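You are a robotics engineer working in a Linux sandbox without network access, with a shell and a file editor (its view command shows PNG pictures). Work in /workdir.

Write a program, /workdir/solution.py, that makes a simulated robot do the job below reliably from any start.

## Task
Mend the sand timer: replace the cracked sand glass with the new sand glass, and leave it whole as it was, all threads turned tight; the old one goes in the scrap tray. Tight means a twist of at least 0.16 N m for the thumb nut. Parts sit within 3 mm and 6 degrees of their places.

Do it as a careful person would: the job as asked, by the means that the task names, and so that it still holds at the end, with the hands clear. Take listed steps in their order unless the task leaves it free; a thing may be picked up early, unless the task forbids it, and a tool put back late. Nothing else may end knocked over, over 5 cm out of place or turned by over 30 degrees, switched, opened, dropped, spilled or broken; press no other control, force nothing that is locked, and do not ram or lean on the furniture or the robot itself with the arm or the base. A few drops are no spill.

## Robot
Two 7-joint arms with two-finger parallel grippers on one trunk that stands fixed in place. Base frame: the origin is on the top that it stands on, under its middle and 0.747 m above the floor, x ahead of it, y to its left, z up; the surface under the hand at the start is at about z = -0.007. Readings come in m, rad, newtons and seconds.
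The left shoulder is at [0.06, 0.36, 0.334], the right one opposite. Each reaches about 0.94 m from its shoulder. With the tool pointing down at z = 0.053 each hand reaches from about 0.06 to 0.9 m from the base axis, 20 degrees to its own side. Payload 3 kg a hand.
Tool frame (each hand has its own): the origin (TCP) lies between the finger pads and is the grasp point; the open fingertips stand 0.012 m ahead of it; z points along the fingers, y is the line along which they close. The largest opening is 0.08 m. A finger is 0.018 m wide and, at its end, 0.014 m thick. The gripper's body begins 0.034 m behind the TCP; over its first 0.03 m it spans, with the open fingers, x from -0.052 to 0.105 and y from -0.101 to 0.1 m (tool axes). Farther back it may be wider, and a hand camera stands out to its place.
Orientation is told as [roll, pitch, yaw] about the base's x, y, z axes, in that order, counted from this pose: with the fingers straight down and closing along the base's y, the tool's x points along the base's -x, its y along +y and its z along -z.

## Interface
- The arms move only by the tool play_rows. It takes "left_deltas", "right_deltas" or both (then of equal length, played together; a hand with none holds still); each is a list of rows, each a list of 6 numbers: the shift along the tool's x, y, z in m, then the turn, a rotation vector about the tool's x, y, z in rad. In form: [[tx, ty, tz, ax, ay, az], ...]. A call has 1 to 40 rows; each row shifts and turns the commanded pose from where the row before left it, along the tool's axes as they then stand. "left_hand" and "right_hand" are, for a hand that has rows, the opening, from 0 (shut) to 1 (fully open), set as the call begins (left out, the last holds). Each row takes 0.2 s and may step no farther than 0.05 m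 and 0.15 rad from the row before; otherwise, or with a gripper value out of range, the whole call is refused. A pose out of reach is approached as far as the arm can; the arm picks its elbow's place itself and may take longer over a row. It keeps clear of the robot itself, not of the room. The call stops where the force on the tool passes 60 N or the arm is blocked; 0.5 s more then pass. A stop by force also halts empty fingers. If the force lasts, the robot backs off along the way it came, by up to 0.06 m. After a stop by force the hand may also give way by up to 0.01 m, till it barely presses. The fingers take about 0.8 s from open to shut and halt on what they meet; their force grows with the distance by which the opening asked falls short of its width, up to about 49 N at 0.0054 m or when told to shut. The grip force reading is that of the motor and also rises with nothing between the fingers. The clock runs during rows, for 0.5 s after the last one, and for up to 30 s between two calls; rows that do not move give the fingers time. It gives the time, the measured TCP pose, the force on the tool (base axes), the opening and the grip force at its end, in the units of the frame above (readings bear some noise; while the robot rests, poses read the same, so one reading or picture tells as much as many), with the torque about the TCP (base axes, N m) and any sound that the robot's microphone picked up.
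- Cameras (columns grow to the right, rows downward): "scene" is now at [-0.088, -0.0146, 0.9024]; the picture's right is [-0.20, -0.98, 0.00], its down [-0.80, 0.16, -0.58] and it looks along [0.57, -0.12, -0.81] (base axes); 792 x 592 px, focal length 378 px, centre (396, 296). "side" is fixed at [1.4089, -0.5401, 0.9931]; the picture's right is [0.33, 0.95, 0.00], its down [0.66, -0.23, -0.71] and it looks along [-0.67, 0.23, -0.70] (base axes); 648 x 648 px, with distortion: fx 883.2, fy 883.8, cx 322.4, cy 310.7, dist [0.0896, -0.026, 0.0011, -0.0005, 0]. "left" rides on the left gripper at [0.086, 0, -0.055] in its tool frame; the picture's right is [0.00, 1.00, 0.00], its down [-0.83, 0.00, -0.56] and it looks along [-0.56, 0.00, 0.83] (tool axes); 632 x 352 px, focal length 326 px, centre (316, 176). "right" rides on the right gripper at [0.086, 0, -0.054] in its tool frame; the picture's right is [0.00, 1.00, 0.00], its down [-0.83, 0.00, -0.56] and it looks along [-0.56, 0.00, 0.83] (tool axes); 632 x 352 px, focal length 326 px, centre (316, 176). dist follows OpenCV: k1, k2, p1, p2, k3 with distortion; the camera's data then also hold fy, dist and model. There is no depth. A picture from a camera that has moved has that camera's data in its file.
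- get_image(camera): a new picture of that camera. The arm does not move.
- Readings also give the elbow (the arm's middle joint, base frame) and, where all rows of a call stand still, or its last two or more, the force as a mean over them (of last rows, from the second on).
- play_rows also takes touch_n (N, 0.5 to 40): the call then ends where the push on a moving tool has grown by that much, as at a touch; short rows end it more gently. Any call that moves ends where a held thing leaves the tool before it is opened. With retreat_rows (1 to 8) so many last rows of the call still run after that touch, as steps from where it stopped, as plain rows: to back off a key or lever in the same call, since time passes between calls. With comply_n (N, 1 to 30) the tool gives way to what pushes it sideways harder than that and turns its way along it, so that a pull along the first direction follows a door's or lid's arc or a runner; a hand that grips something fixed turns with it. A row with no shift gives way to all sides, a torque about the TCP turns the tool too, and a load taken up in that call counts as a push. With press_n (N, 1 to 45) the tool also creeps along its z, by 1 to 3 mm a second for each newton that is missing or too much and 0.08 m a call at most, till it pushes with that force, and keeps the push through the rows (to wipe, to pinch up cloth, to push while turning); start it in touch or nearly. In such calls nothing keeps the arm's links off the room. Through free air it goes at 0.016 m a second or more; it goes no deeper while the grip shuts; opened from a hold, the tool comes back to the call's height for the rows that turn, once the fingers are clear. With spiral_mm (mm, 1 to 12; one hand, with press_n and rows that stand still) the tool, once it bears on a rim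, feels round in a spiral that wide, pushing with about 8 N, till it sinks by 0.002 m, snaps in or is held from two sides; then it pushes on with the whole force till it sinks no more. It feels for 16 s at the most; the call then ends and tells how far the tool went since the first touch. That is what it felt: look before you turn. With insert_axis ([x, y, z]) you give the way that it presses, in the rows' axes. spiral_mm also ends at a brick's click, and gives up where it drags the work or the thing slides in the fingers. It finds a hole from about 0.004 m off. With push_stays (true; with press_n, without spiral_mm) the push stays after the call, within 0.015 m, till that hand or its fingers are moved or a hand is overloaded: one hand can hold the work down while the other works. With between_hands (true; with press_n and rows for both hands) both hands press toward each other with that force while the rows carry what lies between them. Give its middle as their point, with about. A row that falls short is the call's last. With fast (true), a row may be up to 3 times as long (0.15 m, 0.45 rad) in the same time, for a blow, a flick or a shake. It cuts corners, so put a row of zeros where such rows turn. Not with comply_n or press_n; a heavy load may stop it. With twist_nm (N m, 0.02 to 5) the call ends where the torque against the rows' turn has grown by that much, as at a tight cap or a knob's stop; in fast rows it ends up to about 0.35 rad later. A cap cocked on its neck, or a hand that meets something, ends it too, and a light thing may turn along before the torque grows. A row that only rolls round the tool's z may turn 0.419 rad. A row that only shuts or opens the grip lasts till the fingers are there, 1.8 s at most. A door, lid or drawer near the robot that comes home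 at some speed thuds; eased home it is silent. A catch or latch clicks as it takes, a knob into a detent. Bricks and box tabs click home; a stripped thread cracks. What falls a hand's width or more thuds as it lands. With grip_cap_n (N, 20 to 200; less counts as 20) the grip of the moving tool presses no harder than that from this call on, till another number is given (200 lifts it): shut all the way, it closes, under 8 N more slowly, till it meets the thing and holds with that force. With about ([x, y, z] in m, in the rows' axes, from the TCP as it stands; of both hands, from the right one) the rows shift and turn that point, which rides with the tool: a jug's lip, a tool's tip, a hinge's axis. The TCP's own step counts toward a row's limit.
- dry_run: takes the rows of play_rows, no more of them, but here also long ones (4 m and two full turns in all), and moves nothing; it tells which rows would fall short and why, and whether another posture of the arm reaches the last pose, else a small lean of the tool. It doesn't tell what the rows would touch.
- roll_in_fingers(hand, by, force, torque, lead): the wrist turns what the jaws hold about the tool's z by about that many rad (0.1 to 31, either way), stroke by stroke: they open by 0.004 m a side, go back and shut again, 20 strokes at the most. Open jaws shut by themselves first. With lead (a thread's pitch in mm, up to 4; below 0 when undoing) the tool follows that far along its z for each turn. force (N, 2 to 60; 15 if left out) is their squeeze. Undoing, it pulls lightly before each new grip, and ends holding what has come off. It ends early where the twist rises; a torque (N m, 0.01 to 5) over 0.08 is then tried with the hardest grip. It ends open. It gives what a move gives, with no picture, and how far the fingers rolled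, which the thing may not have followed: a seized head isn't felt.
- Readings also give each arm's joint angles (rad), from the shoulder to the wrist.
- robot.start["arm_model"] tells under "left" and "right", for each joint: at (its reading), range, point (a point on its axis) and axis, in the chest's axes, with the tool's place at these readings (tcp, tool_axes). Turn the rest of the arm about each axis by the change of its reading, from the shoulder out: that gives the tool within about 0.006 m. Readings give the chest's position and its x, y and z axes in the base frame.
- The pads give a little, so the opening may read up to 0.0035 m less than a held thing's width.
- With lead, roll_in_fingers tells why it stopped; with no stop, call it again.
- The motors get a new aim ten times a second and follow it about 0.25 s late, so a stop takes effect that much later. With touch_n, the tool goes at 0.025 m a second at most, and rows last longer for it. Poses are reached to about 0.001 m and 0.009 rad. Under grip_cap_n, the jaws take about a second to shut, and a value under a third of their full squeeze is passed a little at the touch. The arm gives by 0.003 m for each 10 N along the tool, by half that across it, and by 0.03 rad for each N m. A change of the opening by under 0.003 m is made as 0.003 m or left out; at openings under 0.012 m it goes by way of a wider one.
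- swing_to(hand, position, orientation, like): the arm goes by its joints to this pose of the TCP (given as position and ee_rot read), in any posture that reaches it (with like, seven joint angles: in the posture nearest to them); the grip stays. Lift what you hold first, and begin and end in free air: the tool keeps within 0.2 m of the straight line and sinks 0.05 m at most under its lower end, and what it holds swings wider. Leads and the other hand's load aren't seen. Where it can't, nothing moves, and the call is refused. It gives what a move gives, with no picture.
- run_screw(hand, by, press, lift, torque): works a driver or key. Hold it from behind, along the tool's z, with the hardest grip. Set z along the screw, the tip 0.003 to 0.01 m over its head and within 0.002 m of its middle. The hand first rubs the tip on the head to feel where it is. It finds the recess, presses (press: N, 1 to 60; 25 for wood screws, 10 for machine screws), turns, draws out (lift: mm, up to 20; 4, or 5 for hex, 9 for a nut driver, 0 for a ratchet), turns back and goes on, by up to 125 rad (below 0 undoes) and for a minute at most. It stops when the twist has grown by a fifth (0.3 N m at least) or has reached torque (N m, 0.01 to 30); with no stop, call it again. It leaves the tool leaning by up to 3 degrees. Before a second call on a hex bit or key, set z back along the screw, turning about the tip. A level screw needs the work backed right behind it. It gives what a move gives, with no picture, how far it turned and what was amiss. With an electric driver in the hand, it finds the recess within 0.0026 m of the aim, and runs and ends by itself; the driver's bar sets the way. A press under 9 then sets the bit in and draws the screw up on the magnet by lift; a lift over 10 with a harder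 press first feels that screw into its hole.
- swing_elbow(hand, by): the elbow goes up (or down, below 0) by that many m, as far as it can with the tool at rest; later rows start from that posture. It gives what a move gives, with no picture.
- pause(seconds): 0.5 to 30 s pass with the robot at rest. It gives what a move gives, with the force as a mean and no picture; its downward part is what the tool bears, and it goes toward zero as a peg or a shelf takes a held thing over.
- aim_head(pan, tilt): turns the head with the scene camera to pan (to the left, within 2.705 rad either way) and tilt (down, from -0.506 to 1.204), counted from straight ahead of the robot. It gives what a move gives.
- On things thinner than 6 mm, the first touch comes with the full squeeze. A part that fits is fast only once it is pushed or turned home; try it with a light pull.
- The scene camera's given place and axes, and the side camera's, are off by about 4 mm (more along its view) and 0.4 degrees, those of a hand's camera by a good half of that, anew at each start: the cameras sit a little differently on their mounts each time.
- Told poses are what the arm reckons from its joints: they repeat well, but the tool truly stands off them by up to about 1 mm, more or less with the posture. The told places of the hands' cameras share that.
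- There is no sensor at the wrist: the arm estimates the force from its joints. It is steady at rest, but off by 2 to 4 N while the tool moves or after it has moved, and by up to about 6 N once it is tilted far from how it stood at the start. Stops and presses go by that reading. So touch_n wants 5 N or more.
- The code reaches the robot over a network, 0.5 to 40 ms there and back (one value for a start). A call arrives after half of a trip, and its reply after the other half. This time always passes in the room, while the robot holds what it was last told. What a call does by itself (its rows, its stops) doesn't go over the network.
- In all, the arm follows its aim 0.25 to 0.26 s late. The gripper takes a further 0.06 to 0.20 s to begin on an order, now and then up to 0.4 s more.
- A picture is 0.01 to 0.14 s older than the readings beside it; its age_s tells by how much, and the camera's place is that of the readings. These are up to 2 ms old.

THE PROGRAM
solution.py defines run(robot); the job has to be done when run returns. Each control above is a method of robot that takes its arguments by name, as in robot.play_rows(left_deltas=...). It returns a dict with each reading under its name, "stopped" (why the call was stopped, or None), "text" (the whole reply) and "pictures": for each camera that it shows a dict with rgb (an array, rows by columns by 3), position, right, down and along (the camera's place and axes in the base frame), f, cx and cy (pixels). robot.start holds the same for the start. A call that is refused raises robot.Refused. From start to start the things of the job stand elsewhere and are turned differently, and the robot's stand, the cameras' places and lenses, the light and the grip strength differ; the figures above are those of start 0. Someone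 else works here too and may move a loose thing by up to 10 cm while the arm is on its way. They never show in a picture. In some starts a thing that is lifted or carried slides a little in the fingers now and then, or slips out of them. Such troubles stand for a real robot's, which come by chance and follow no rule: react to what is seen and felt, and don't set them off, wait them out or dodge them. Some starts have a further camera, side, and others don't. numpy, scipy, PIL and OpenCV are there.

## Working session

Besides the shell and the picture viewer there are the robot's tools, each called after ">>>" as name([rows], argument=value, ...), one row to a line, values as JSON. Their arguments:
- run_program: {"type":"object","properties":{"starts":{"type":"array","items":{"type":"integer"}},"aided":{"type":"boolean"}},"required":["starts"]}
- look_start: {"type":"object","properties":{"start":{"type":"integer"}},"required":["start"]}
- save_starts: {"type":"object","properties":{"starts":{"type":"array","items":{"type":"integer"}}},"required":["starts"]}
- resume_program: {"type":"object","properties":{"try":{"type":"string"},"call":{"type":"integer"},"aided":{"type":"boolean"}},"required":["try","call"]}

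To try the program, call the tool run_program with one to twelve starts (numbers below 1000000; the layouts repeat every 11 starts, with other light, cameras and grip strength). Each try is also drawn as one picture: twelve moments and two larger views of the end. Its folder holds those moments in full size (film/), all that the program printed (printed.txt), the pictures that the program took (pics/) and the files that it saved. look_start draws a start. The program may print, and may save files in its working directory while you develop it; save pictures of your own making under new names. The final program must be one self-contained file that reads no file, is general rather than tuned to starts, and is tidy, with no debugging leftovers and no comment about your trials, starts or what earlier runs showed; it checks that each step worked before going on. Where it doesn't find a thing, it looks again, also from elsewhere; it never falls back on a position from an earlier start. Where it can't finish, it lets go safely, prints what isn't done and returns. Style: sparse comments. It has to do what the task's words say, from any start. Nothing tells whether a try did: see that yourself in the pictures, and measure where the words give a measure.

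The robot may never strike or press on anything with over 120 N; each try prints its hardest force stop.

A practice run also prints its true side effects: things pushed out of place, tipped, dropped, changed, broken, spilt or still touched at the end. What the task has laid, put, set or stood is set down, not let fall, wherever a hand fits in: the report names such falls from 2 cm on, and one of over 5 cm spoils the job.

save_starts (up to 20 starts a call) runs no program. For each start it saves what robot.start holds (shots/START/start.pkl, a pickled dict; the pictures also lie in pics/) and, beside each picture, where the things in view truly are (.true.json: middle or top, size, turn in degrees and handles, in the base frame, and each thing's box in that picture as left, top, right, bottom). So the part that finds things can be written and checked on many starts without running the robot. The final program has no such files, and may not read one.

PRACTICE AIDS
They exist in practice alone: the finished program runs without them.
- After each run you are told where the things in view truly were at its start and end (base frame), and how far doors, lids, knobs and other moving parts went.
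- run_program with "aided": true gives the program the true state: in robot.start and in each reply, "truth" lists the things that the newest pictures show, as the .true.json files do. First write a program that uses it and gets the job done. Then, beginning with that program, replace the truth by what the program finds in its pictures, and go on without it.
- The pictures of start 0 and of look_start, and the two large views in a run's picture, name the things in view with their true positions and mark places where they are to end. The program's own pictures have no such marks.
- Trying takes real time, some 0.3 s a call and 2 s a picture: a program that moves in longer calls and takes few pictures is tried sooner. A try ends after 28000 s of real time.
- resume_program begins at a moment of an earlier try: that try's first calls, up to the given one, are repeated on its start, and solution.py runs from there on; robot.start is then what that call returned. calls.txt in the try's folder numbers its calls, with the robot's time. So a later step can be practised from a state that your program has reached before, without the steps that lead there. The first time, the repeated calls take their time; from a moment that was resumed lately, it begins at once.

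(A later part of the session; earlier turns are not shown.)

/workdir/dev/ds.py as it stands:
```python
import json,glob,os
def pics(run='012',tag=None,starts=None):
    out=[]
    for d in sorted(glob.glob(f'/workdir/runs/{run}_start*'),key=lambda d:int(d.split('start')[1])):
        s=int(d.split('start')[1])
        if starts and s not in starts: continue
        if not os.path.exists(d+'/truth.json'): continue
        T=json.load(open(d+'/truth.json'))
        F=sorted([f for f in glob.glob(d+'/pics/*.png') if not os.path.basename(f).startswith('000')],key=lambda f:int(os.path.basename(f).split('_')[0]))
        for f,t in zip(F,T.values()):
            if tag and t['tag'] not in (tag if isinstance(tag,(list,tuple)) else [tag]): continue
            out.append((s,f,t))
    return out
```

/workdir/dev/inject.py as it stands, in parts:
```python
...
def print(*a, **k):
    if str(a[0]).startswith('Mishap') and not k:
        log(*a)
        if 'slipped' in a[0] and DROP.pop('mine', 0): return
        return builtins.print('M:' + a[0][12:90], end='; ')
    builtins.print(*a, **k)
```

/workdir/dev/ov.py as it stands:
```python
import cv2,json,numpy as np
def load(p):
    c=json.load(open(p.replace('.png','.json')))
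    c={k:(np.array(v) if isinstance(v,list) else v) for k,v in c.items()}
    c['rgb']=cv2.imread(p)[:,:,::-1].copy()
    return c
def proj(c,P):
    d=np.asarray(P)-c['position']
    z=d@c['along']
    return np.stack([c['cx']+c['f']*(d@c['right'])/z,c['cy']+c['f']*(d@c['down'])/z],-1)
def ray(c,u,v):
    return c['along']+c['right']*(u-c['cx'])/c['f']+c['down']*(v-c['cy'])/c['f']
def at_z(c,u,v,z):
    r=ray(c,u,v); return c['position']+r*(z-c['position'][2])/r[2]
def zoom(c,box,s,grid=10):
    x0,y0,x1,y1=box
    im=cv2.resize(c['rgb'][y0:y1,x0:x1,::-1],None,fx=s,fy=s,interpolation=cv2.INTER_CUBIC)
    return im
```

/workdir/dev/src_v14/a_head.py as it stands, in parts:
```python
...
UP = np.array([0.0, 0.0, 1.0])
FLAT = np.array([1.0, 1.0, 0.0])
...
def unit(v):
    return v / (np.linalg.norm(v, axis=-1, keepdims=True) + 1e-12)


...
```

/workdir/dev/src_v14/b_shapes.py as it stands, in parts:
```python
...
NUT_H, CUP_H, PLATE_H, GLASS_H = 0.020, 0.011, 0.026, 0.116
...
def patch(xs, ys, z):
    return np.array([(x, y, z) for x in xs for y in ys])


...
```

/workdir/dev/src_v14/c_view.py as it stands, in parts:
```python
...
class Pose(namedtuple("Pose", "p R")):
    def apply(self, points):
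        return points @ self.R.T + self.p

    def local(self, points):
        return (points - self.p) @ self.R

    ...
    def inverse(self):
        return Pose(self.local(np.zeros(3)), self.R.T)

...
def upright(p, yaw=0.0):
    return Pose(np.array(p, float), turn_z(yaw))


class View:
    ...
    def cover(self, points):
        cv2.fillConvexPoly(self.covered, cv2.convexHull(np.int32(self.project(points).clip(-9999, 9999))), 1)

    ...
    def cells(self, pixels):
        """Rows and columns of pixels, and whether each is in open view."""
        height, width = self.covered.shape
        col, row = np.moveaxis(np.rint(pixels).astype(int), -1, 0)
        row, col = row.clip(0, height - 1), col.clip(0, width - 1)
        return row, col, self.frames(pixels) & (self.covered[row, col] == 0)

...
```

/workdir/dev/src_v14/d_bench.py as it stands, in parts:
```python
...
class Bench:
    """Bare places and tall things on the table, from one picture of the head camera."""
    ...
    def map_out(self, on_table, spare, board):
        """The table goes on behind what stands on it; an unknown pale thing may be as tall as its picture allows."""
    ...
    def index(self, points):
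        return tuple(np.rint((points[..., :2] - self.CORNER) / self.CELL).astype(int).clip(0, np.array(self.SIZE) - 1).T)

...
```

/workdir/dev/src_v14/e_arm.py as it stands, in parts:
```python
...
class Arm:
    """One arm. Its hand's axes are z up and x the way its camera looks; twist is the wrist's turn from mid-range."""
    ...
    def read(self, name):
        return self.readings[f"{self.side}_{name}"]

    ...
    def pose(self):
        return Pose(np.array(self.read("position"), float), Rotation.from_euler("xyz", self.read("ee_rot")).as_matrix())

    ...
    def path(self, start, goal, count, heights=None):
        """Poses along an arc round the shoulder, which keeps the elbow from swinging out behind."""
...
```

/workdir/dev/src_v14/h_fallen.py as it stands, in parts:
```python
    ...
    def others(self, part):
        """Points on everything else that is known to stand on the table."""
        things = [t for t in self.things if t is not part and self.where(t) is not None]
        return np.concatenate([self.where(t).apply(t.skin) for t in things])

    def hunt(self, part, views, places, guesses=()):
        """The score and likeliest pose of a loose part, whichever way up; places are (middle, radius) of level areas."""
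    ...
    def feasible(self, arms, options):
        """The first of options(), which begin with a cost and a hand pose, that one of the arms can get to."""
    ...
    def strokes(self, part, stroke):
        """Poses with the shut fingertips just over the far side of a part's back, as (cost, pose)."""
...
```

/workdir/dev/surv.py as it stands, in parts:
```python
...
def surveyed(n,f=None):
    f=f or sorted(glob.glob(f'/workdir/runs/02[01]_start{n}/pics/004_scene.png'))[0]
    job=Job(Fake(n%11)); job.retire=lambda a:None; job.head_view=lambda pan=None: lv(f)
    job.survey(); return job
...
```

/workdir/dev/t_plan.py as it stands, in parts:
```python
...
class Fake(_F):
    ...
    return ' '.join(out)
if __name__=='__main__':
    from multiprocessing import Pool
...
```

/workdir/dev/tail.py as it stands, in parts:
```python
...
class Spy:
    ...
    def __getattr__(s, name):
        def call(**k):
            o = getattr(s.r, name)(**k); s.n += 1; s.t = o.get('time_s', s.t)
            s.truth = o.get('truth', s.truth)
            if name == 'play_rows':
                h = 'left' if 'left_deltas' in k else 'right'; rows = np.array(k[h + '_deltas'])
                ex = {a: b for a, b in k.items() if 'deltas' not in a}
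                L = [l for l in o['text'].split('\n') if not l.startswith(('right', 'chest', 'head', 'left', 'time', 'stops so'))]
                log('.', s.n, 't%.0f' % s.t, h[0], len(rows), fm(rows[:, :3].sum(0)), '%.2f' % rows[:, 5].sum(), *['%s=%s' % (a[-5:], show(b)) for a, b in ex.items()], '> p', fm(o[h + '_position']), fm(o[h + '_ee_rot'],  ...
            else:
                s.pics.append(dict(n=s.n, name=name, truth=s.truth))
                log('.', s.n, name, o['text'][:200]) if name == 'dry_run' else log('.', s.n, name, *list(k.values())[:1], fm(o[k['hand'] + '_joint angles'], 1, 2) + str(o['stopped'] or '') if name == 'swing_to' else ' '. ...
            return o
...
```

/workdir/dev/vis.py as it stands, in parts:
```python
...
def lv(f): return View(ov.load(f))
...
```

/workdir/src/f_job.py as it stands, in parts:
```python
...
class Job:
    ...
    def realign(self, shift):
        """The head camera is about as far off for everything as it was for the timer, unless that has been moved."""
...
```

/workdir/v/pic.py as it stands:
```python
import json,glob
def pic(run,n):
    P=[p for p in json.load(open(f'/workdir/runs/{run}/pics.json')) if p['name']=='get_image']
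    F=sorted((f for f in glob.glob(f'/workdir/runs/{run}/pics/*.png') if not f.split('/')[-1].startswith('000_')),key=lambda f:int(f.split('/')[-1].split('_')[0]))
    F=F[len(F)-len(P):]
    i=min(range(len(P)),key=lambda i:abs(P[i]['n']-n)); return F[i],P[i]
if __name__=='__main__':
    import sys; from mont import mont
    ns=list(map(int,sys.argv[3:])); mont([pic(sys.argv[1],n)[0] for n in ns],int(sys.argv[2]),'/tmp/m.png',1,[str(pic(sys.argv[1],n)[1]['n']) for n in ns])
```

```bash
cd /workdir && export OMP_NUM_THREADS=1 OPENBLAS_NUM_THREADS=1 && cut -c1-300 dev/surv.py && sed -n 110,262p src/e_arm.py && cat > dev/t_140.py <<'EOF'
exec(open('/workdir/dev/t_plan.py').read().split("def one")[0])
def make():
    f='/workdir/runs/076_start140/pics/004_scene.png'
    if not os.path.exists('/tmp/s140.pkl'):
        job=surveyed(140,f); pickle.dump([tuple(t.pose) if t.pose else None for t in (job.frame,job.tray,job.new,job.board)],open('/tmp/s140.pkl','wb'))
    P=pickle.load(open('/tmp/s140.pkl','rb')); job=Job(Fake(140))
    for t,p in zip((job.frame,job.tray,job.new,job.board),P): t.pose=Pose(*p) if p else None
    job.bench=Bench(lv(f),job.frame.pose.p)
    true=np.array([0.498,-0.215,-0.0105]); job.bench.realign(true-job.frame.pose.p); d=true-job.frame.pose.p
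    for t in (job.frame,job.tray,job.new,job.board):
        if t.pose: t.pose=upright(d)@t.pose
    job.bench.map_out([job.frame,job.tray],job.new,job.board)
    job.retire=lambda a:None; job.calibrate=lambda:None
    for a in job.arms: a.jaws=lambda o,a=a: job.readings.update({a.side+'_opening':o})
    z=job.bench.z; job.fitted={}
    job.frame.pose=upright([0.5,-0.214,z],math.radians(13+90))
    for t,p in zip([job.cup,job.plate]+job.nuts,[(0.741,-0.319),(0.62,-0.619),(0.58,-0.719),(0.501,-0.739),(0.719,-0.239)]): t.pose=upright([*p,z])
    job.arm=job.arms[1]
    return job
if __name__=='__main__':
    job=make(); b=job.bench; print(b.z)
    for x in np.arange(0.56,0.2,-0.01):
        print('%.2f'%x,' '.join('%2d'%(100*b.heights[b.index(np.array([x,y,0]))]) if b.heights[b.index(np.array([x,y,0]))] else ' .' for y in np.arange(-0.2,-0.56,-0.01)))
    print('    ',' '.join('%2d'%round(-100*y) for y in np.arange(-0.2,-0.56,-0.01)))
EOF
python dev/t_140.py
```

```text
exec(open('/workdir/dev/vis.py').read())
class Fake:
    Refused=Exception
    def __init__(s,n):
        s.start=pickle.load(open(f'/workdir/shots/{n}/start.pkl','rb'))
def surveyed(n,f=None):
    f=f or sorted(glob.glob(f'/workdir/runs/02[01]_start{n}/pics/004_scene.png'))[0]
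    job=Job(Fake(n%11)); job.retire=lambda a:None; job.head_view=lambda pan=None: lv(f)
    job.survey(); return job
PX=400
def topview(job,ext=(0.0,0.95,-0.75,0.65)):
    xs=np.arange(ext[1],ext[0],-1/PX); ys=np.arange(ext[3],ext[2],-1/PX)
    P=np.stack(np.meshgrid(xs,ys,[job.bench.z],indexing='ij'),-1)[:,:,0]
    u=job.bench.view.project(P).astype(np.float32)
    im=cv2.remap(job.bench.view.rgb[:,:,::-1],u[...,0],u[...,1],cv2.INTER_LINEAR)
    px=lambda p:(int((ext[3]-p[1])*PX),int((ext[1]-p[0])*PX))
    return np.ascontiguousarray(im),P,px
def outl(im,m,c):
    cv2.drawContours(im,cv2.findContours(np.uint8(m),cv2.RETR_LIST,cv2.CHAIN_APPROX_NONE)[0],-1,c,1)
def quick(n):
    f,P=pickle.load(open('/workdir/dev/surv.pkl','rb'))[n]
    job=Job(Fake(n%11))
    for t,p in zip((job.frame,job.tray,job.new),P): t.pose=Pose(*p)
    job.bench=Bench(lv(f),job.frame.pose.p); job.bench.map_out([job.frame,job.tray],[job.new]); return job
                self.aim = self.aim @ upright([0, 0, 0]).nudged(row)
            if reply["stopped"]:
                self.aim = self.pose
            if self.load and ("left the tool" in str(reply["stopped"])
                              or self.read("opening") < (0.004 if self.load.astray else self.load.width - 0.007)):
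                raise Dropped
            if "leant on" in reply["text"] and options.get("touch_n"):
                raise Trouble(f"the {self.side} arm met something")
            if reply["stopped"]:
                return reply["stopped"]
        return None

    def hand_at(self, joints):
        pose, links = self.chest, self.links
        for point, axis, angle in zip(np.array(links["point"]), np.array(links["axis"]), joints - links["at"]):
            R = Rotation.from_rotvec(axis * angle).as_matrix()
            pose = pose @ Pose(point - R @ point, R)
        return pose @ Pose(np.array(links["tcp"]), np.array(links["tool_axes"]).T * self.FLIP)

    def posture(self, pose, guess, roll, weight):
        """The fit of the joint angles to a pose, with the upper arm's roll drawn toward a value."""
        def errors(joints):
            off = pose.inverse() @ self.hand_at(joints)
            return np.r_[5 * off.p, Rotation.from_matrix(off.R).as_rotvec(), weight * (joints[2] - roll)]

        low, high = np.array(self.links["range"]).T + [[0.05], [-0.05]]
        return least_squares(errors, np.clip(guess, low + 0.01, high - 0.01), bounds=(low, high), max_nfev=30)

    def reaches(self, pose):
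        """Whether the arm gets to a pose clear of the other shoulder and with its elbow up, as body() takes it to be."""
        if self.crowded(pose.apply(UP * 0.25)):
            return False
        guess = [-self.sign * self.bearing(pose.p), 0.3, 0, 2, 0, 0.8, self.sign * self.twist(pose) - math.pi / 4]
        fit = self.posture(pose, guess, 0.0, 0.01)
        return np.abs(fit.fun[:6]).max() < 0.005 and abs(fit.x[2]) < 0.35

    def square_elbow(self):
        """The elbow wanders sideways as the wrist turns; bring it back over the shoulder, with the hand at rest."""
        for _ in range(4):
            now = np.array(self.read("joint angles"), float)
            if abs(now[2]) < 0.25:
                return
            like = self.posture(self.aim, now, now[2] - np.clip(now[2], -0.4, 0.4), 1.0).x
            try:
                self.readings.update(self.robot.swing_to(
                    hand=self.side, position=self.aim.p.tolist(), like=like.tolist(),
                    orientation=Rotation.from_matrix(self.aim.R).as_euler("xyz").tolist()))
            except self.robot.Refused:
                return

    def path(self, start, goal, count, heights=None):
        """Poses along an arc round the shoulder, which keeps the elbow from swinging out behind."""
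        ends = [np.r_[self.reach(pose.p), self.bearing(pose.p), pose.p[2], self.twist(pose),
                      Rotation.from_matrix(turn_z(-pose.yaw) @ pose.R).as_rotvec()] for pose in (start, goal)]
        way = np.linspace(*ends, count + 1)
        if heights is not None:
            way[1:-1, 2] = np.interp(np.linspace(0, 1, count + 1), np.linspace(0, 1, len(heights)), heights)[1:-1]
        return [self.twisted(self.around(*x[:3]), x[3]).nudged(np.r_[0, 0, 0, x[4:]]) for x in way]

    def rows_to(self, goal, count, heights=None):
        poses = self.path(self.aim, goal, count, heights if count > 1 else None)
        steps = [a.inverse() @ b for a, b in zip(poses, poses[1:])]
        return np.array([np.r_[s.p, Rotation.from_matrix(s.R).as_rotvec()] for s in steps])

    def glide(self, goal, step, heights=None):
        count = 1
        while True:
            rows = self.rows_to(goal, count, heights)
            excess = max(np.linalg.norm(rows[:, :3], axis=1).max() / step, np.linalg.norm(rows[:, 3:], axis=1).max() / 0.145)
            if excess <= 1 and (heights is None or count > 3):
                break
            count = max(count + 1, math.ceil(count * excess))
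        stopped = self.play(list(rows) + [self.STILL])
        if stopped:
            raise Trouble(f"the {self.side} arm was stopped: {stopped}")

    def move(self, goal, step=0.04, within=0.01):
        """Go through free air to a pose, and correct the place where that falls short."""
        self.aim = Pose(self.pose.p + np.clip(self.aim.p - self.pose.p, -5e-4, 5e-4), self.aim.R)
        off = goal.inverse() @ self.aim
        if np.linalg.norm(off.p) > 1e-4 or Rotation.from_matrix(off.R).magnitude() > 0.001:
            self.glide(goal, step)
        for _ in range(2):
            miss = goal.p - self.pose.p
            if np.linalg.norm(miss) > 0.015:
                self.aim = self.pose
                raise Trouble(f"the {self.side} arm doesn't reach {goal.p.round(2)}")
            if np.linalg.norm(miss) > within:
                self.shift(0.7 * miss)

    def rise_to(self, z, step=0.03):
        self.move(Pose(np.r_[self.aim.p[:2], z], self.aim.R), step)

    def shift(self, by, count=1, **options):
        """A step in the base's axes from where the arm was last sent."""
        return self.play([np.r_[by @ self.aim.R / count, 0, 0, 0]] * count + [self.STILL], **options)

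    def roll(self, angle, by=np.zeros(3), about=np.zeros(3), rate=0.41, **options):
        """Turn about the hand's z through the point `about` of the hand, while going `by` in the base's axes."""
        count = max(1, math.ceil(abs(angle) / rate), math.ceil(np.linalg.norm(by) / 0.008))
        rows = [np.r_[by @ self.aim.R @ turn_z(angle * k / count) / count + about - turn_z(angle / count) @ about,
                      0, 0, angle / count] for k in range(count)]
        return self.play(rows + [self.STILL], **options)

    def wind(self, twist, by=np.zeros(3)):
        self.roll(twist - self.twist(self.aim), by)

    def rock(self, angle):
        """Dip the hand a little and tip it to and fro about the line between the pads."""
        dip, tip, still = np.r_[0, 0, -0.0015, 0, 0, 0], np.r_[0, 0, 0, 0, angle / 2, 0], self.STILL
        self.play([dip, still, still, tip, tip, still, *[-tip] * 4, still, tip, tip, -dip], about=[0, 0, 0.008])

    def ease(self):
        """Stop pushing on whatever holds the hand."""
        self.play([np.r_[(self.pose.p - self.aim.p) @ self.aim.R, 0, 0, 0]])

    def lower(self, goal, up=UP):
        """Feel straight down to a pose; returns how far short of it the hand was stopped."""
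        for _ in range(5):
            depth = (self.pose.p - goal.p) @ up
            if depth < 0.0005 or not self.shift(-up * depth, math.ceil(depth / 0.002), touch_n=5):
                break
            if depth - (self.pose.p - goal.p) @ up < 0.0006:
                break
        return (self.pose.p - goal.p) @ up

    def heft(self, up=UP):
        """Lift what is gripped a little; false if it is much heavier than any part."""
        idle = self.read("ft_force")[2]
        for _ in range(2):
            self.shift(up * 0.006, 3)
            if idle - self.read("ft_force")[2] > 6:
                return False
        return True

    def jaws(self, opening, **options):
        self.play([self.STILL], **{f"{self.side}_hand": float(np.clip(opening / self.SPAN, 0, 1))}, **options)
        return self.read("opening")

    def shut(self, gently=False):
        return self.jaws(0.0, grip_cap_n=20 if gently else 200)

    def look(self):
        view = View(self.robot.get_image(camera=self.side)["pictures"][self.side])
        view.camera = view.camera @ self.mount
        view.hand, half = self.pose, self.read("opening") / 2
        finger = np.r_[patch([-0.011, 0.011], [half - 0.001, half + 0.016], -0.014),
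                       patch([-0.011, 0.011], [half - 0.001, half + 0.017], 0.002),
                       patch([-0.014, 0.014], [half + 0.002, half + 0.036], 0.034)]
        for side in (1, -1):
            view.cover(view.hand.apply(finger * [1, side, 1]))
        return view
-0.0105
0.56  .  .  .  .  .  .  .  .  .  .  .  .  .  .  .  .  .  .  .  .  .  .  .  .  .  .  .  .  .  .  .  .  .  .  .  .
0.55  .  .  .  .  .  .  .  .  .  .  .  .  .  .  .  .  .  .  .  .  .  .  .  .  .  .  .  .  .  .  .  .  .  .  .  .
0.54  .  .  .  .  .  .  .  .  .  .  .  .  .  .  .  .  .  .  .  .  .  .  .  .  .  .  .  .  .  .  .  .  .  .  .  .
0.53  .  .  .  .  .  .  .  .  .  .  .  .  .  .  .  .  .  .  .  .  .  .  .  .  .  .  .  .  .  .  .  .  .  .  .  .
0.52  .  .  .  .  .  .  .  .  .  .  .  .  .  .  .  .  .  .  .  .  .  .  .  .  .  .  .  .  .  .  .  .  .  .  .  .
0.51  .  .  .  .  .  .  .  .  .  .  .  .  .  .  .  .  .  .  .  .  .  .  .  .  .  .  .  .  .  .  .  .  .  .  .  .
0.50  .  .  .  .  .  .  .  .  .  .  .  .  .  .  .  .  .  .  .  .  .  .  .  .  .  .  .  .  .  .  .  1  1  1  2  3
0.49  .  .  .  .  .  .  .  .  .  .  .  .  .  .  .  .  .  .  .  .  .  .  .  .  .  .  .  1  1  2  2  2  3  4  4  4
0.48  .  .  .  .  .  .  .  .  .  .  .  .  .  .  .  .  .  .  .  .  .  .  1  1  2  2  2  3  3  4  4  5  5  6  6  6
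0.47  .  .  .  .  .  .  .  .  .  .  .  .  .  .  .  .  .  .  .  .  2  3  3  3  3  4  4  5  5  6  6  6  6  6  8  8
0.46  .  .  .  .  .  .  .  .  .  .  .  .  .  .  .  .  .  .  2  3  4  4  4  5  6  6  6  6  6  8  8  8  9  9 10 10
0.45  .  .  .  .  .  .  .  .  .  .  .  .  .  .  .  .  .  3  4  6  6  6  6  6  6  8  8  9  9 10 10 11 11 12 12 12
0.44  .  .  .  .  .  .  .  .  .  .  .  .  .  .  .  .  4  6  6  6  6  8  8  9  9 10 10 11 11 12 12 12 13 13 14 14
0.43  .  .  .  .  .  .  .  .  .  .  .  .  .  .  .  4  6  8  9  9 10 10 10 11 11 12 12 12 13 13 14 14 15 15 16 16
0.42  .  .  .  .  .  .  .  .  .  .  .  .  .  .  2  8  9 10 10 11 11 12 12 12 13 13 14 14 15 15 16 16 17 17 17 18
0.41  .  .  .  .  .  .  .  .  .  .  .  .  2  2  9 10 12 12 13 13 13 14 14 15 15 15 16 16 17 17 18 18 19 19 19 20
0.40  .  .  .  .  .  .  .  .  .  .  .  2  4 10 12 13 14 14 14 15 15 16 16 17 17 18 18 18 19 19 20 20 20 21 21 20
0.39  .  .  .  .  .  .  .  .  .  .  2  6  6 13 14 15 16 16 17 17 17 18 18 19 19 20 20 20 21 21 22 22 22 22 21 21
0.38  .  .  .  .  .  .  .  .  .  3  6  8 14 15 17 17 17 18 18 19 19 20 20 21 21 21 22 22 23 23 23 24 24 22 22 22
0.37  .  .  .  .  .  .  .  1  4  6  9 15 17 18 19 19 20 20 20 21 21 22 22 23 23 23 24 24 24 25 26 25 24 24 24 22
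0.36  .  .  .  .  .  .  1  4  8 11 11 18 19 20 20 21 21 22 22 22 23 23 24 25 25 25 26 26 27 27 26 26 26 25 24 22
0.35  .  .  .  .  .  1  5  8 11 13 19 20 21 22 23 23 23 24 24 25 25 25 26 26 27 27 27 28 28 27 27 27 26 25 24  .
0.34  .  .  .  .  2  5  9 12 15 20 21 23 24 24 24 25 25 26 26 26 27 27 28 28 28 28 28 28 28 28 28 27 26 25  .  .
0.33  .  .  .  2  6 10 13 16 17 23 24 25 26 26 26 27 27 28 28 28 28 28 28 28 28 28 28 28 28 28 28 27 26  2  .  .
0.32  .  .  3  6 10 13 17 18 24 25 27 27 27 28 28 28 28 28 28 28 28 28 28 28 28 28 28 28 28 28 28 27  3  3  1  .
0.31  .  4  6 10 14 17 20 25 27 28 28 28 28 28 28 28 28 28 28 28 28 28 28 28 28 28 28 28 28 28  6  6  5  3  1  .
0.30  5  8 11 15 18 21 22 28 28 28 28 28 28 28 28 28 28 28 28 28 28 28 28 28 28 28 28 28 28  9  8  6  5  3  1  1
0.29  8 11 15 18 22 24 28 28 28 28 28 28 28 28 28 28 28 28 28 28 28 28 28 28 28 28 28 28 11 10  8  6  5  3  3  4
0.28 12 16 19 22 26 28 28 28 28 28 28 28 28 28 28 28 28 28 28 28 28 28 28 28 28 28 28 13 11 10  8  6  6  6  6  6
0.27 17 19 23 27 28 28 28 28 28 28 28 28 28 28 28 28 28 28 28 28 28 28 28 28 28 28 14 14 12 10  8  8  9  9  9 10
0.26 20 24 27 28 28 28 28 28 28 28 28 28 28 28 28 28 28 28 28 28 28 28 28 28 28 16 16 14 12 10 11 11 11 12 12 12
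0.25 25 27 28 28 28 28 28 28 28 28 28 28 28 28 28 28 28 28 28 28 28 28 28 19 19 17 16 14 13 14 14 14 14 15 15 15
0.24 28 28 28 28 28 28 28 28 28 28 28 28 28 28 28 28 28 28 28 28 28 28 21 20 19 17 16 16 16 16 17 17 17 17 18 21
0.23 28 28 28 28 28 28 28 28 28 28 28 28 28 28 28 28 28 28 28 28 28 24 22 21 19 18 18 18 19 19 20 20 20 22 25 28
0.22 28 28 28 28 28 28 28 28 28 28 28 28 28 28 28 28 28 28 28 28 25 24 23 21 21 21 21 21 22 22 22 23 27 28 28 28
0.21 28 28 28 28 28 28 28 28 28 28 28 28 28 28 28 28 28 28 28 27 26 25 23 23 23 23 24 25 24 26 28 28 28 28 28 28
     20 21 22 23 24 25 26 27 28 29 30 31 32 33 34 35 36 37 38 39 40 41 42 43 44 45 46 47 48 49 50 51 52 53 54 55
```

View /workdir/runs/076_start140/pics/004_scene.png

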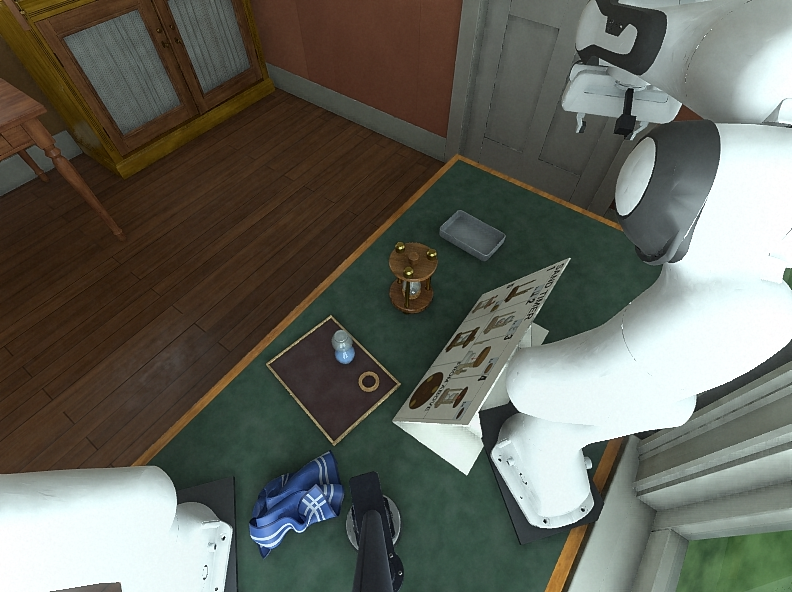

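```bash
cd /workdir && export OMP_NUM_THREADS=1 OPENBLAS_NUM_THREADS=1 && cut -c1-260 dev/vis.py | head -30; cut -c1-300 dev/hv.py | head -30; ls runs/076_start140/pics | grep png | sed -n 105,192p | tr '\n' ' '; cat runs/076_start140/pics/013_right.json
```

```text
import sys,json,glob,pickle
sys.path[:0]=['/workdir/dev','/workdir/v']
exec(''.join(open(f).read() for f in sorted(glob.glob('/workdir/src/[a-z]_*.py'))))
import ov
from ds import pics
from mont import mont
def lv(f): return View(ov.load(f))
def draw(v,items,s=2,edges=False,box=None):
    im=cv2.resize(v.rgb[:,:,::-1],None,fx=s,fy=s,interpolation=cv2.INTER_CUBIC)
    if edges:
        v.find_edges()
        for u in v.edges: cv2.circle(im,tuple(np.int32((u+0.5)*s)),0,(255,255,0),-1)
    for so,po in items:
        pts,n,e,gap=v.match(so,po)
        for u,g in zip(v.project(po.apply(pts)),gap): cv2.circle(im,tuple(np.int32((u+0.5)*s)),1,(0,255,0) if g<1.6 else (0,0,255),-1)
    if box: im=im[box[1]*s:box[3]*s,box[0]*s:box[2]*s]
    return im
def T(t,name,i=0): return [x for x in t['truth'] if x['name']==name][i]
def tframe(t):
    f=T(t,'timer frame'); return upright(np.array(f['centre'])-[0,0,0.0853],math.radians(f['yaw']+90))
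def timer(nuts=(0,1,2)):
    s=moved(DISC,UP*PLATE_Z)+FRAME
    for k in nuts: s=s+moved(NUT,POSTS[k]+UP*NUT_Z)
    return s
def grid(r,step,rz=0,sz=None):
    a=np.arange(-r,r+1e-9,step); z=np.arange(-rz,rz+1e-9,sz or step)
    return np.stack(np.meshgrid(a,a,z),-1).reshape(-1,3)
def single(v,S,p,r=0.009,rz=0.009):
    g=grid(r,0.001,rz,0.0015); sc=v.scan(S,p,g,2.5); p=Pose(p.p+g[sc.argmax()],p.R)
    return refine([v],S,p,[.003,.003,.003,0,0,.05])[0]
exec(open('/workdir/dev/t_mc.py').read().split("def parkall")[0])
from pic import pic
import re
def handview(f,load,held,opening):
    v=lv(f); R=np.array([[0,1,0],[-.83,0,-.56],[-.56,0,.83]]).T*Arm.FLIP[:,None]
    v.hand=v.camera@Pose(np.array([-.086,0,.054]),Rotation.from_matrix(R).as_matrix()).inverse(); half=opening/2
    finger = np.r_[patch([-0.011, 0.011], [half - 0.001, half + 0.016], -0.014), patch([-0.011, 0.011], [half - 0.001, half + 0.017], 0.002), patch([-0.014, 0.014], [half + 0.002, half + 0.036], 0.034)]
    for side in (1, -1): v.cover(v.hand.apply(finger * [1, side, 1]))
    for s in load.solids: v.cover((v.hand @ held).apply(s.at + np.concatenate([ring(r + 0.002, z) for r, z in s.profile])))
    return v
465_right.png 467_right.png 477_right.png 488_right.png 496_right.png 499_right.png 508_right.png 510_right.png 518_right.png 520_right.png 527_right.png 529_right.png 536_right.png 538_right.png 546_right.png 548_right.png 555_right.png 557_right.png 564_right.png 566_right.png 574_right.png 576_right.png 583_right.png 585_right.png 592_right.png 594_right.png 599_right.png 605_right.png 615_right.png 622_right.png 625_right.png 635_right.png 645_right.png 652_right.png 654_right.png 664_right.png 669_right.png 673_right.png 679_right.png 686_right.png 701_right.png 703_right.png 705_right.png 707_right.png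 715_right.png 723_right.png 726_right.png 729_right.png 736_left.png 739_left.png 741_left.png 743_left.png 768_right.png 771_right.png 774_right.png 777_right.png 781_right.png 785_right.png 788_right.png 791_right.png 811_right.png 814_right.png 816_right.png 819_right.png 824_right.png 828_right.png 831_right.png 834_right.png 857_right.png 860_right.png 863_right.png 866_right.png 870_right.png 874_right.png 878_right.png 882_right.png 906_right.png 910_right.png 914_right.png 916_right.png 921_right.png 924_right.png 927_right.png 932_right.png 957_right.png 959_right.png 963_right.png 967_right.png {"position": [0.4352, -0.223, 0.42], "right": [-0.3305, 0.9438, -0.001], "down": [0.914, 0.3204, 0.2488], "along": [0.2352, 0.0813, -0.9686], "f": 326.0, "cx": 316.0, "cy": 176.0, "age_s": 0.091}
```

```bash
cd /workdir && export OMP_NUM_THREADS=1 OPENBLAS_NUM_THREADS=1 && cat > dev/t_140b.py <<'EOF'
exec(open('/workdir/dev/t_140.py').read().split("if __name__")[0])
def handview(f,opening=0.08):
    v=lv(f); R=np.array([[0,1,0],[-.83,0,-.56],[-.56,0,.83]]).T*Arm.FLIP[:,None]
    v.hand=v.camera@Pose(np.array([-.086,0,.054]),Rotation.from_matrix(R).as_matrix()).inverse(); half=opening/2
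    finger = np.r_[patch([-0.011, 0.011], [half - 0.001, half + 0.016], -0.014), patch([-0.011, 0.011], [half - 0.001, half + 0.017], 0.002), patch([-0.014, 0.014], [half + 0.002, half + 0.036], 0.034)]
    for side in (1, -1): v.cover(v.hand.apply(finger * [1, side, 1]))
    return v
F=sorted((f for f in glob.glob('/workdir/runs/076_start140/pics/*_right.png')),key=lambda f:int(f.split('/')[-1].split('_')[0]))
F=[f for f in F if int(f.split('/')[-1].split('_')[0])>=701]
def one(k):
    job=make(); job.old.pose=upright([0.46,-0.39,job.bench.z])
    views=[handview(f) for f in F[8*k+4:8*k+8]]
    s,p=job.hunt(job.old,views,[(np.array([0.46,-0.39,job.bench.z]),0.04)])
    return s,tuple(p)
if __name__=='__main__':
    from multiprocessing import Pool
    with Pool(2) as P: R=P.map(one,range(len(F)//8))
    pickle.dump(R,open('/tmp/g140.pkl','wb'))
    for s,p in R:
        p=Pose(*p); print(round(s,2),p.apply(UP*GLASS_H/2).round(3),p.R[:,2].round(2))
EOF
time python dev/t_140b.py
```

```text
0.44 [ 0.477 -0.382  0.017] [ 0.49 -0.87  0.  ]
0.44 [ 0.477 -0.381  0.016] [ 0.35 -0.94 -0.01]
0.47 [ 0.468 -0.383  0.017] [-0.25  0.97 -0.  ]
0.42 [ 0.465 -0.387  0.016] [ 0.4  -0.92 -0.01]
0.45 [ 0.462 -0.39   0.016] [ 0.48 -0.88  0.  ]
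0.41 [ 0.461 -0.391  0.016] [-0.49  0.87 -0.01]
0.4 [ 0.46  -0.393  0.016] [-0.47  0.88 -0.  ]
0.43 [ 0.459 -0.393  0.016] [-0.44  0.9  -0.02]
0.43 [ 0.456 -0.396  0.016] [-0.34  0.94  0.01]
real	1m27.223s
user	2m30.246s
sys	0m10.848s
```

```bash
cd /workdir && export OMP_NUM_THREADS=1 OPENBLAS_NUM_THREADS=1 && cat > dev/t_140c.py <<'EOF'
exec(open('/workdir/dev/t_140.py').read().split("if __name__")[0])
def one(k):
    job=make(); part=job.old; part.pose=Pose(*pickle.load(open('/tmp/g140.pkl','rb'))[k][1]); part.pose=upright(UP*(0.013-part.pose.apply(UP*GLASS_H/2)[2]))@part.pose
    bench, middle = job.bench, part.pose.apply(UP * part.height / 2)
    off = (middle - np.r_[job.others(part), bench.cells[(bench.heights > 0) | (bench.edge == 0)]]) * FLAT
    stroke = unit(np.exp(-np.linalg.norm(off, axis=1) / 0.02) @ unit(off)) * min(part.radius, 0.025)
    c=job.feasible(job.arms[::-1],lambda: job.strokes(part,stroke)); h=c[1]
    tips=h.apply(patch([-0.009,0.009],[-0.014,0.014],-Arm.TIP))
    return f'{k} mid {middle.round(3)} axis {part.pose.R[:,2].round(2)} stroke {unit(stroke).round(2)} cost {c[0]:.2f} hand {h.p.round(3)} z {h.R[:,2].round(2)} y {h.R[:,1].round(2)}\n   tips-mid {((tips-middle)*1000).round(0).tolist()} local {(part.pose.local(tips)[:,2]*1000).round(0)}'
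if __name__=='__main__':
    from multiprocessing import Pool
    with Pool(2) as P:
        for l in P.imap(one,[0,1,2,4]): print(l)
EOF
time python dev/t_140c.py; cat dev/mkresume.py | cut -c1-300; cut -c1-250 dev/tail.py; cut -c1-250 dev/t_roll.py; grep -n "GLASS" src/b_shapes.py; sed -n '/^GLASS =/,+4p' src/b_shapes.py
```

```text
0 mid [ 0.477 -0.382  0.013] axis [ 0.49 -0.87  0.  ] stroke [0.94 0.35 0.  ] cost 0.19 hand [ 0.487 -0.406  0.057] z [0.29 0.29 0.91] y [-0.71  0.71  0.  ]
   tips-mid [[11.0, -44.0, 37.0], [-9.0, -24.0, 37.0], [22.0, -32.0, 30.0], [3.0, -12.0, 30.0]] local [102.  75.  97.  70.]
1 mid [ 0.477 -0.381  0.013] axis [ 0.35 -0.94 -0.01] stroke [0.94 0.35 0.  ] cost 0.19 hand [ 0.483 -0.408  0.057] z [0.29 0.29 0.91] y [-0.71  0.71  0.  ]
   tips-mid [[7.0, -46.0, 37.0], [-13.0, -26.0, 37.0], [18.0, -34.0, 29.0], [-1.0, -14.0, 29.0]] local [103.  77.  96.  71.]
2 mid [ 0.468 -0.383  0.013] axis [-0.25  0.97 -0.  ] stroke [0.92 0.39 0.  ] cost 0.20 hand [ 0.459 -0.358  0.057] z [0.41 0.   0.91] y [-0.79  0.5   0.35]
   tips-mid [[-8.0, 10.0, 30.0], [-30.0, 24.0, 40.0], [1.0, 26.0, 26.0], [-21.0, 40.0, 36.0]] local [ 70.  89.  83. 102.]
4 mid [ 0.462 -0.39   0.013] axis [ 0.48 -0.88  0.  ] stroke [0.93 0.38 0.  ] cost 0.34 hand [ 0.475 -0.419  0.056] z [0.55 0.   0.84] y [-0.42  0.87  0.27]
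   tips-mid [[6.0, -45.0, 34.0], [-6.0, -21.0, 41.0], [19.0, -36.0, 25.0], [7.0, -12.0, 33.0]] local [100.  74.  99.  72.]
import sys,pickle,json,zlib,base64,numpy as np
run,case=sys.argv[1:3]
d=pickle.load(open(f'/workdir/runs/{run}/case{int(case):04d}.pkl','rb'))
L=lambda p: None if p is None else [np.array(x).tolist() for x in p]
s=dict(poses={k:L(v) for k,v in d['poses'].items()},fitted={k:float(v) for k,v in d['fitted'].items()},z=float(d['z']),side=d['side'],part=d['part'],found=L(d['found']),
       room=np.round(d['room'].astype(float),3).tolist(),heights=np.round(d['heights'].astype(float),3).tolist(),mounts=json.load(open(f'/workdir/runs/{run}/mounts.json')))
blob=base64.b64encode(zlib.compress(json.dumps(s).encode())).decode()
open('/workdir/dev/m_resume.py','w').write(f'''
import zlib, base64
S = json.loads(zlib.decompress(base64.b64decode("{blob}")))
def restore(job):
    P = lambda p: p and Pose(np.array(p[0]), np.array(p[1]))
    by = {{t.name: t for t in job.things}}
    for k, v in S['poses'].items(): by[k].pose = P(v)
    job.fitted = {{by[k]: v for k, v in S['fitted'].items()}}
    b = job.bench = Bench.__new__(Bench); b.z = S['z']; b.room = np.array(S['room']); b.untried = np.ones(b.SIZE); b.heights = np.array(S['heights'])
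    b.edge = ndimage.distance_transform_edt(ndimage.binary_closing(b.room > 0, disc(15))) * b.CELL
    b.cells = np.stack(np.meshgrid(*map(np.arange, b.SIZE), [0], indexing="ij"), -1)[:, :, 0] * b.CELL + np.r_[b.CORNER, b.z]
    for a in job.arms:
        a.mount = P(S['mounts'][a.side]); a.calibrated = bool(np.abs(a.mount.p).max() > 0)
        if a.side == S['side']: job.arm = a
    job.home = job.frame.pose
    part = by[S['part']]; part.astray = True; part.pose = P(S['found'])
    return part
def main(job):
    part = restore(job)
    try: {sys.argv[3]}
    finally: job.persist(job.unload); job.persist(job.leave); print(job.undone())
''')


# ================= development only
import json, traceback, time, pickle
LOG = open('log.txt', 'w')
def fm(v, k=1000, d=1): return '[' + ','.join('%.*f' % (d, x * k) for x in np.ravel(v)) + ']'
def show(x):
    if isinstance(x, Pose): return fm(x.p) + 'y%.1f' % math.degrees(x.yaw) + ('t%.1f' % math.degrees(x.tilt) if x.tilt > 0.002 else '')
    if isinstance(x, Thing): return x.name
    if isinstance(x, (float, np.floating)): return '%.4g' % x
    if isinstance(x, np.ndarray): return fm(x)
    if isinstance(x, (tuple, list)): return '(' + ' '.join(show(y) for y in x[:6]) + ')'
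    if isinstance(x, View): return 'view%d' % getattr(x, 'n', 0)
    if isinstance(x, Arm): return x.side
    if callable(x): return getattr(x, '__name__', 'f')
    return str(x)[:60]
DEPTH = [0]
def log(*a): print(' ' * DEPTH[0] + ' '.join(map(str, a)), file=LOG, flush=True)
ARM_MODEL = {'left': {'at': [0.551, 0.21869, 0.06754, 1.58563, -0.01484, 1.3371, 0.61959], 'range': [[-2.86234, 2.86234], [-1.72788, 1.72788], [-2.86234, 2.86234], [0.10472, 3.03687], [-2.86234, 2.86234], [-0.57596, 3.12414], [-3.64774, 2.07694]], 'p
class Spy:
    def __init__(s, robot): s.r, s.start, s.Refused, s.n, s.truth, s.t, s.pics = robot, {'arm_model': ARM_MODEL, **robot.start}, robot.Refused, 0, None, 0, []
    def __getattr__(s, name):
        def call(**k):
            o = getattr(s.r, name)(**k); s.n += 1; s.t = o.get('time_s', s.t)
            s.truth = o.get('truth', s.truth)
            if name == 'play_rows':
                h = 'left' if 'left_deltas' in k else 'right'; rows = np.array(k[h + '_deltas'])
                ex = {a: b for a, b in k.items() if 'deltas' not in a}
                L = [l for l in o['text'].split('\n') if not l.startswith(('right', 'chest', 'head', 'left', 'time', 'stops so'))]
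                log('.', s.n, 't%.0f' % s.t, h[0], len(rows), fm(rows[:, :3].sum(0)), '%.2f' % rows[:, 5].sum(), *['%s=%s' % (a[-5:], show(b)) for a, b in ex.items()], '> p', fm(o[h + '_position']), fm(o[h + '_ee_rot'], 57.3), 'F', fm(o[h + '_ft_forc
            else:
                s.pics.append(dict(n=s.n, name=name, truth=s.truth))
                log('.', s.n, name, o['text'][:200]) if name == 'dry_run' else log('.', s.n, name, *list(k.values())[:1], fm(o[k['hand'] + '_joint angles'], 1, 2) + str(o['stopped'] or '') if name == 'swing_to' else ' '.join('%s%sy%g%s' % (t['name'][
            return o
        return call
def trace(cls, name, pre=False, extra=None):
    f = getattr(cls, name)
    def g(self, *a, **k):
        if pre: log('>', name, *map(show, a))
        DEPTH[0] += pre
        try: r = f(self, *a, **k)
        finally: DEPTH[0] -= pre
        if not pre or r is not None: log('=', name, *map(show, a), '->', show(r), extra(self, *a) if extra else '')
        return r
    setattr(cls, name, g)
for name in 'steadied look_round survey calibrate seek take park scrap fit unscrew screw_on start_nut turn_timer tighten loosen let_go recover locate pick_up lay_down leave roll_out discard turn_over reach_in'.split():
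    if hasattr(Job, name): trace(Job, name, True)
NAMES = {'timer': ('timer frame', 0.0853, 90), 'top plate': ('top plate', 0.013, 90), 'new glass': ('new sand glass', 0.058, 0), 'cracked glass': ('cracked sand glass', 0.058, 0), 'thumb nut': ('thumb nut', 0.01, 0), 'cup': ('cup', 0.0055, 0)}
def true_of(job, thing, near=None):
    name, dz, dy = NAMES.get('thumb nut' if 'nut' in thing.name else thing.name, (thing.name, 0, 0))
    c = [t for t in job.robot.truth or [] if name in t['name'] and 'centre' in t]
    if not c: return None
    near = job.where(thing).p if near is None else near
    t = min(c, key=lambda t: np.linalg.norm(np.array(t['centre']) - near))
    return upright(np.array(t['centre']) - UP * dz, math.radians(t['yaw'] + dy)), t.get('tilt', 0)
def terr(job, thing=None, pose=None):
    thing = thing or job.frame; pose = pose or job.where(thing); t = true_of(job, thing, pose.p)
    return 'ERR%sy%.1f t%g' % (fm(pose.p - t[0].p), math.degrees(wrap(pose.yaw - t[0].yaw, thing.period or 1e-9)), t[1]) if t else ''
LAST = [0, 0]
_search = search
def search(*a, **k):
    r = _search(*a, **k); LAST[:] = r[0] if r else (0, 0); return r
trace(Job, 'recognise', extra=lambda s, v, t, *a: 's%.2f %s' % (LAST[0], show(t.pose)))
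trace(Job, 'pinpoint', extra=lambda s, t, *a: show(t.pose) + ' ' + terr(s, t))
trace(Job, 'gauge', extra=lambda s, *a: 'held ' + show(s.arm.held) + (lambda t: ' TRUE ' + fm(s.arm.pose.local(t[0].p)) + 't%g' % t[1] if t else '')(true_of(s, s.arm.load, s.arm.pose.p)))
trace(Job, 'follow', extra=lambda s, n, *a: 's%.2f rise %.2f nut %s %s' % (LAST[0], s.fitted[n] * 1000, show(s.where(n)), terr(s)))
for name in 'feel_table spot_from_afar set_down grasp nut_rise lift_nut offset seated handy scrapped stroking'.split():
    if hasattr(Job, name): trace(Job, name)
trace(Arm, 'lower')
_fp = Job.free_place
def free_place(s, part, h, st=(), *a):
    r = _fp(s, part, h, st, *a); log('= free_place', part.name, show(list(st)), show(r)); return r
Job.free_place = free_place
_play = Arm.play
def play(self, rows, **k):
    try: return _play(self, rows, **k)
    finally: log('~', fm(self.pose.p - self.aim.p))
Arm.play = play
def run(robot):
    spy = Spy(robot); job = Job(spy); t0 = time.time()
    try:
        main(job)
        print('done', spy.n, 'calls', spy.t, 's')
    except Exception as e:
        log(traceback.format_exc()); print('FAILED', spy.n, spy.t, repr(e)[:200], traceback.format_exc().strip().split('\n')[-4].strip()[-60:])
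    log('mounts', *[fm(a.mount.p) + fm(Rotation.from_matrix(a.mount.R).as_rotvec(), 57.3, 2) for a in job.arms], 'real', time.time() - t0)
    json.dump(spy.pics, open('pics.json', 'w'))
    json.dump({a.side: [a.mount.p.tolist(), a.mount.R.tolist()] for a in job.arms}, open('mounts.json', 'w'))
def main(job):
    try: job.mend()
    finally: job.persist(job.unload); job.persist(job.leave); print(job.undone(), [round(t, 2) for t in job.twists.values()])
_scan = View.scan
def scan(self, solids, pose, shifts, slack):
    r = _scan(self, solids, pose, shifts, slack)
    if traceback.extract_stack(limit=2)[0].name == 'let_go': log('= aside', fm(shifts[r.argmax()] @ self.hand.R), '%.2f' % r.max())
    return r
View.scan = scan
_search2 = search
def search(*a, **k):
    r = _search2(*a, **k)
    if traceback.extract_stack(limit=2)[0].name == 'fit': log('= seen', '%.2f' % r[0][0], fm(r[0][1].p - a[2]))
    return r
exec(open('/workdir/dev/t_mc.py').read().split("def best")[0])
import json,sys
exec(open('/workdir/dev/m_resume.py').read().split('def main')[0])
job=scene(int(sys.argv[1])%11); view=job.bench.view; part=restore(job); job.bench.view=view
print(part.name,part.pose.apply(UP*part.height/2).round(3), part.pose.R[:,2].round(2),'frame',job.frame.pose.p.round(3))
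def ri(h,o): print('   reach',job.arm.side,h.p.round(3),'axis',h.R[:,2].round(2),'twist %.1f'%job.arm.twist(h),o); raise KeyError
job.reach_in=ri
fp=job.free_place
def f(*a):
    r=fp(*a); print('   spot',r and r.p.round(3)); return r
job.free_place=f
for way in (job.turn_over,job.pick_up,job.roll_out):
    t0=time.time()
    try: r=way(part,sorted(job.arms,key=lambda a:a.side!=S['side']))
    except KeyError: r=True
    print(way.__name__,r,'%ds'%(time.time()-t0))
23:NUT_H, CUP_H, PLATE_H, GLASS_H = 0.020, 0.011, 0.026, 0.116
38:GLASS = [solid([(14.8, 2)] + BULB + [(r, 116 - z) for r, z in BULB[-2::-1]] + [(14.8, 114), (13, 116), (0, 116)],
GLASS = [solid([(14.8, 2)] + BULB + [(r, 116 - z) for r, z in BULB[-2::-1]] + [(14.8, 114), (13, 116), (0, 116)],
               opaque=False)]
SAND = [solid([(22.3, 31)], opaque=False)] + blind([solid([(13.5, 1), (13.5, 10), (17, 15), (20.5, 21), (22, 32)])])
TRAY = [solid([(math.copysign(43, math.cos(a)) + 12 * math.cos(a), math.copysign(73, math.sin(a)) + 12 * math.sin(a), 30)
               for a in np.radians([q + d for q in range(0, 360, 90) for d in (1, 45, 89)] + [1])], opaque=False)]
real	0m6.574s
user	0m12.492s
sys	0m0.148s
```

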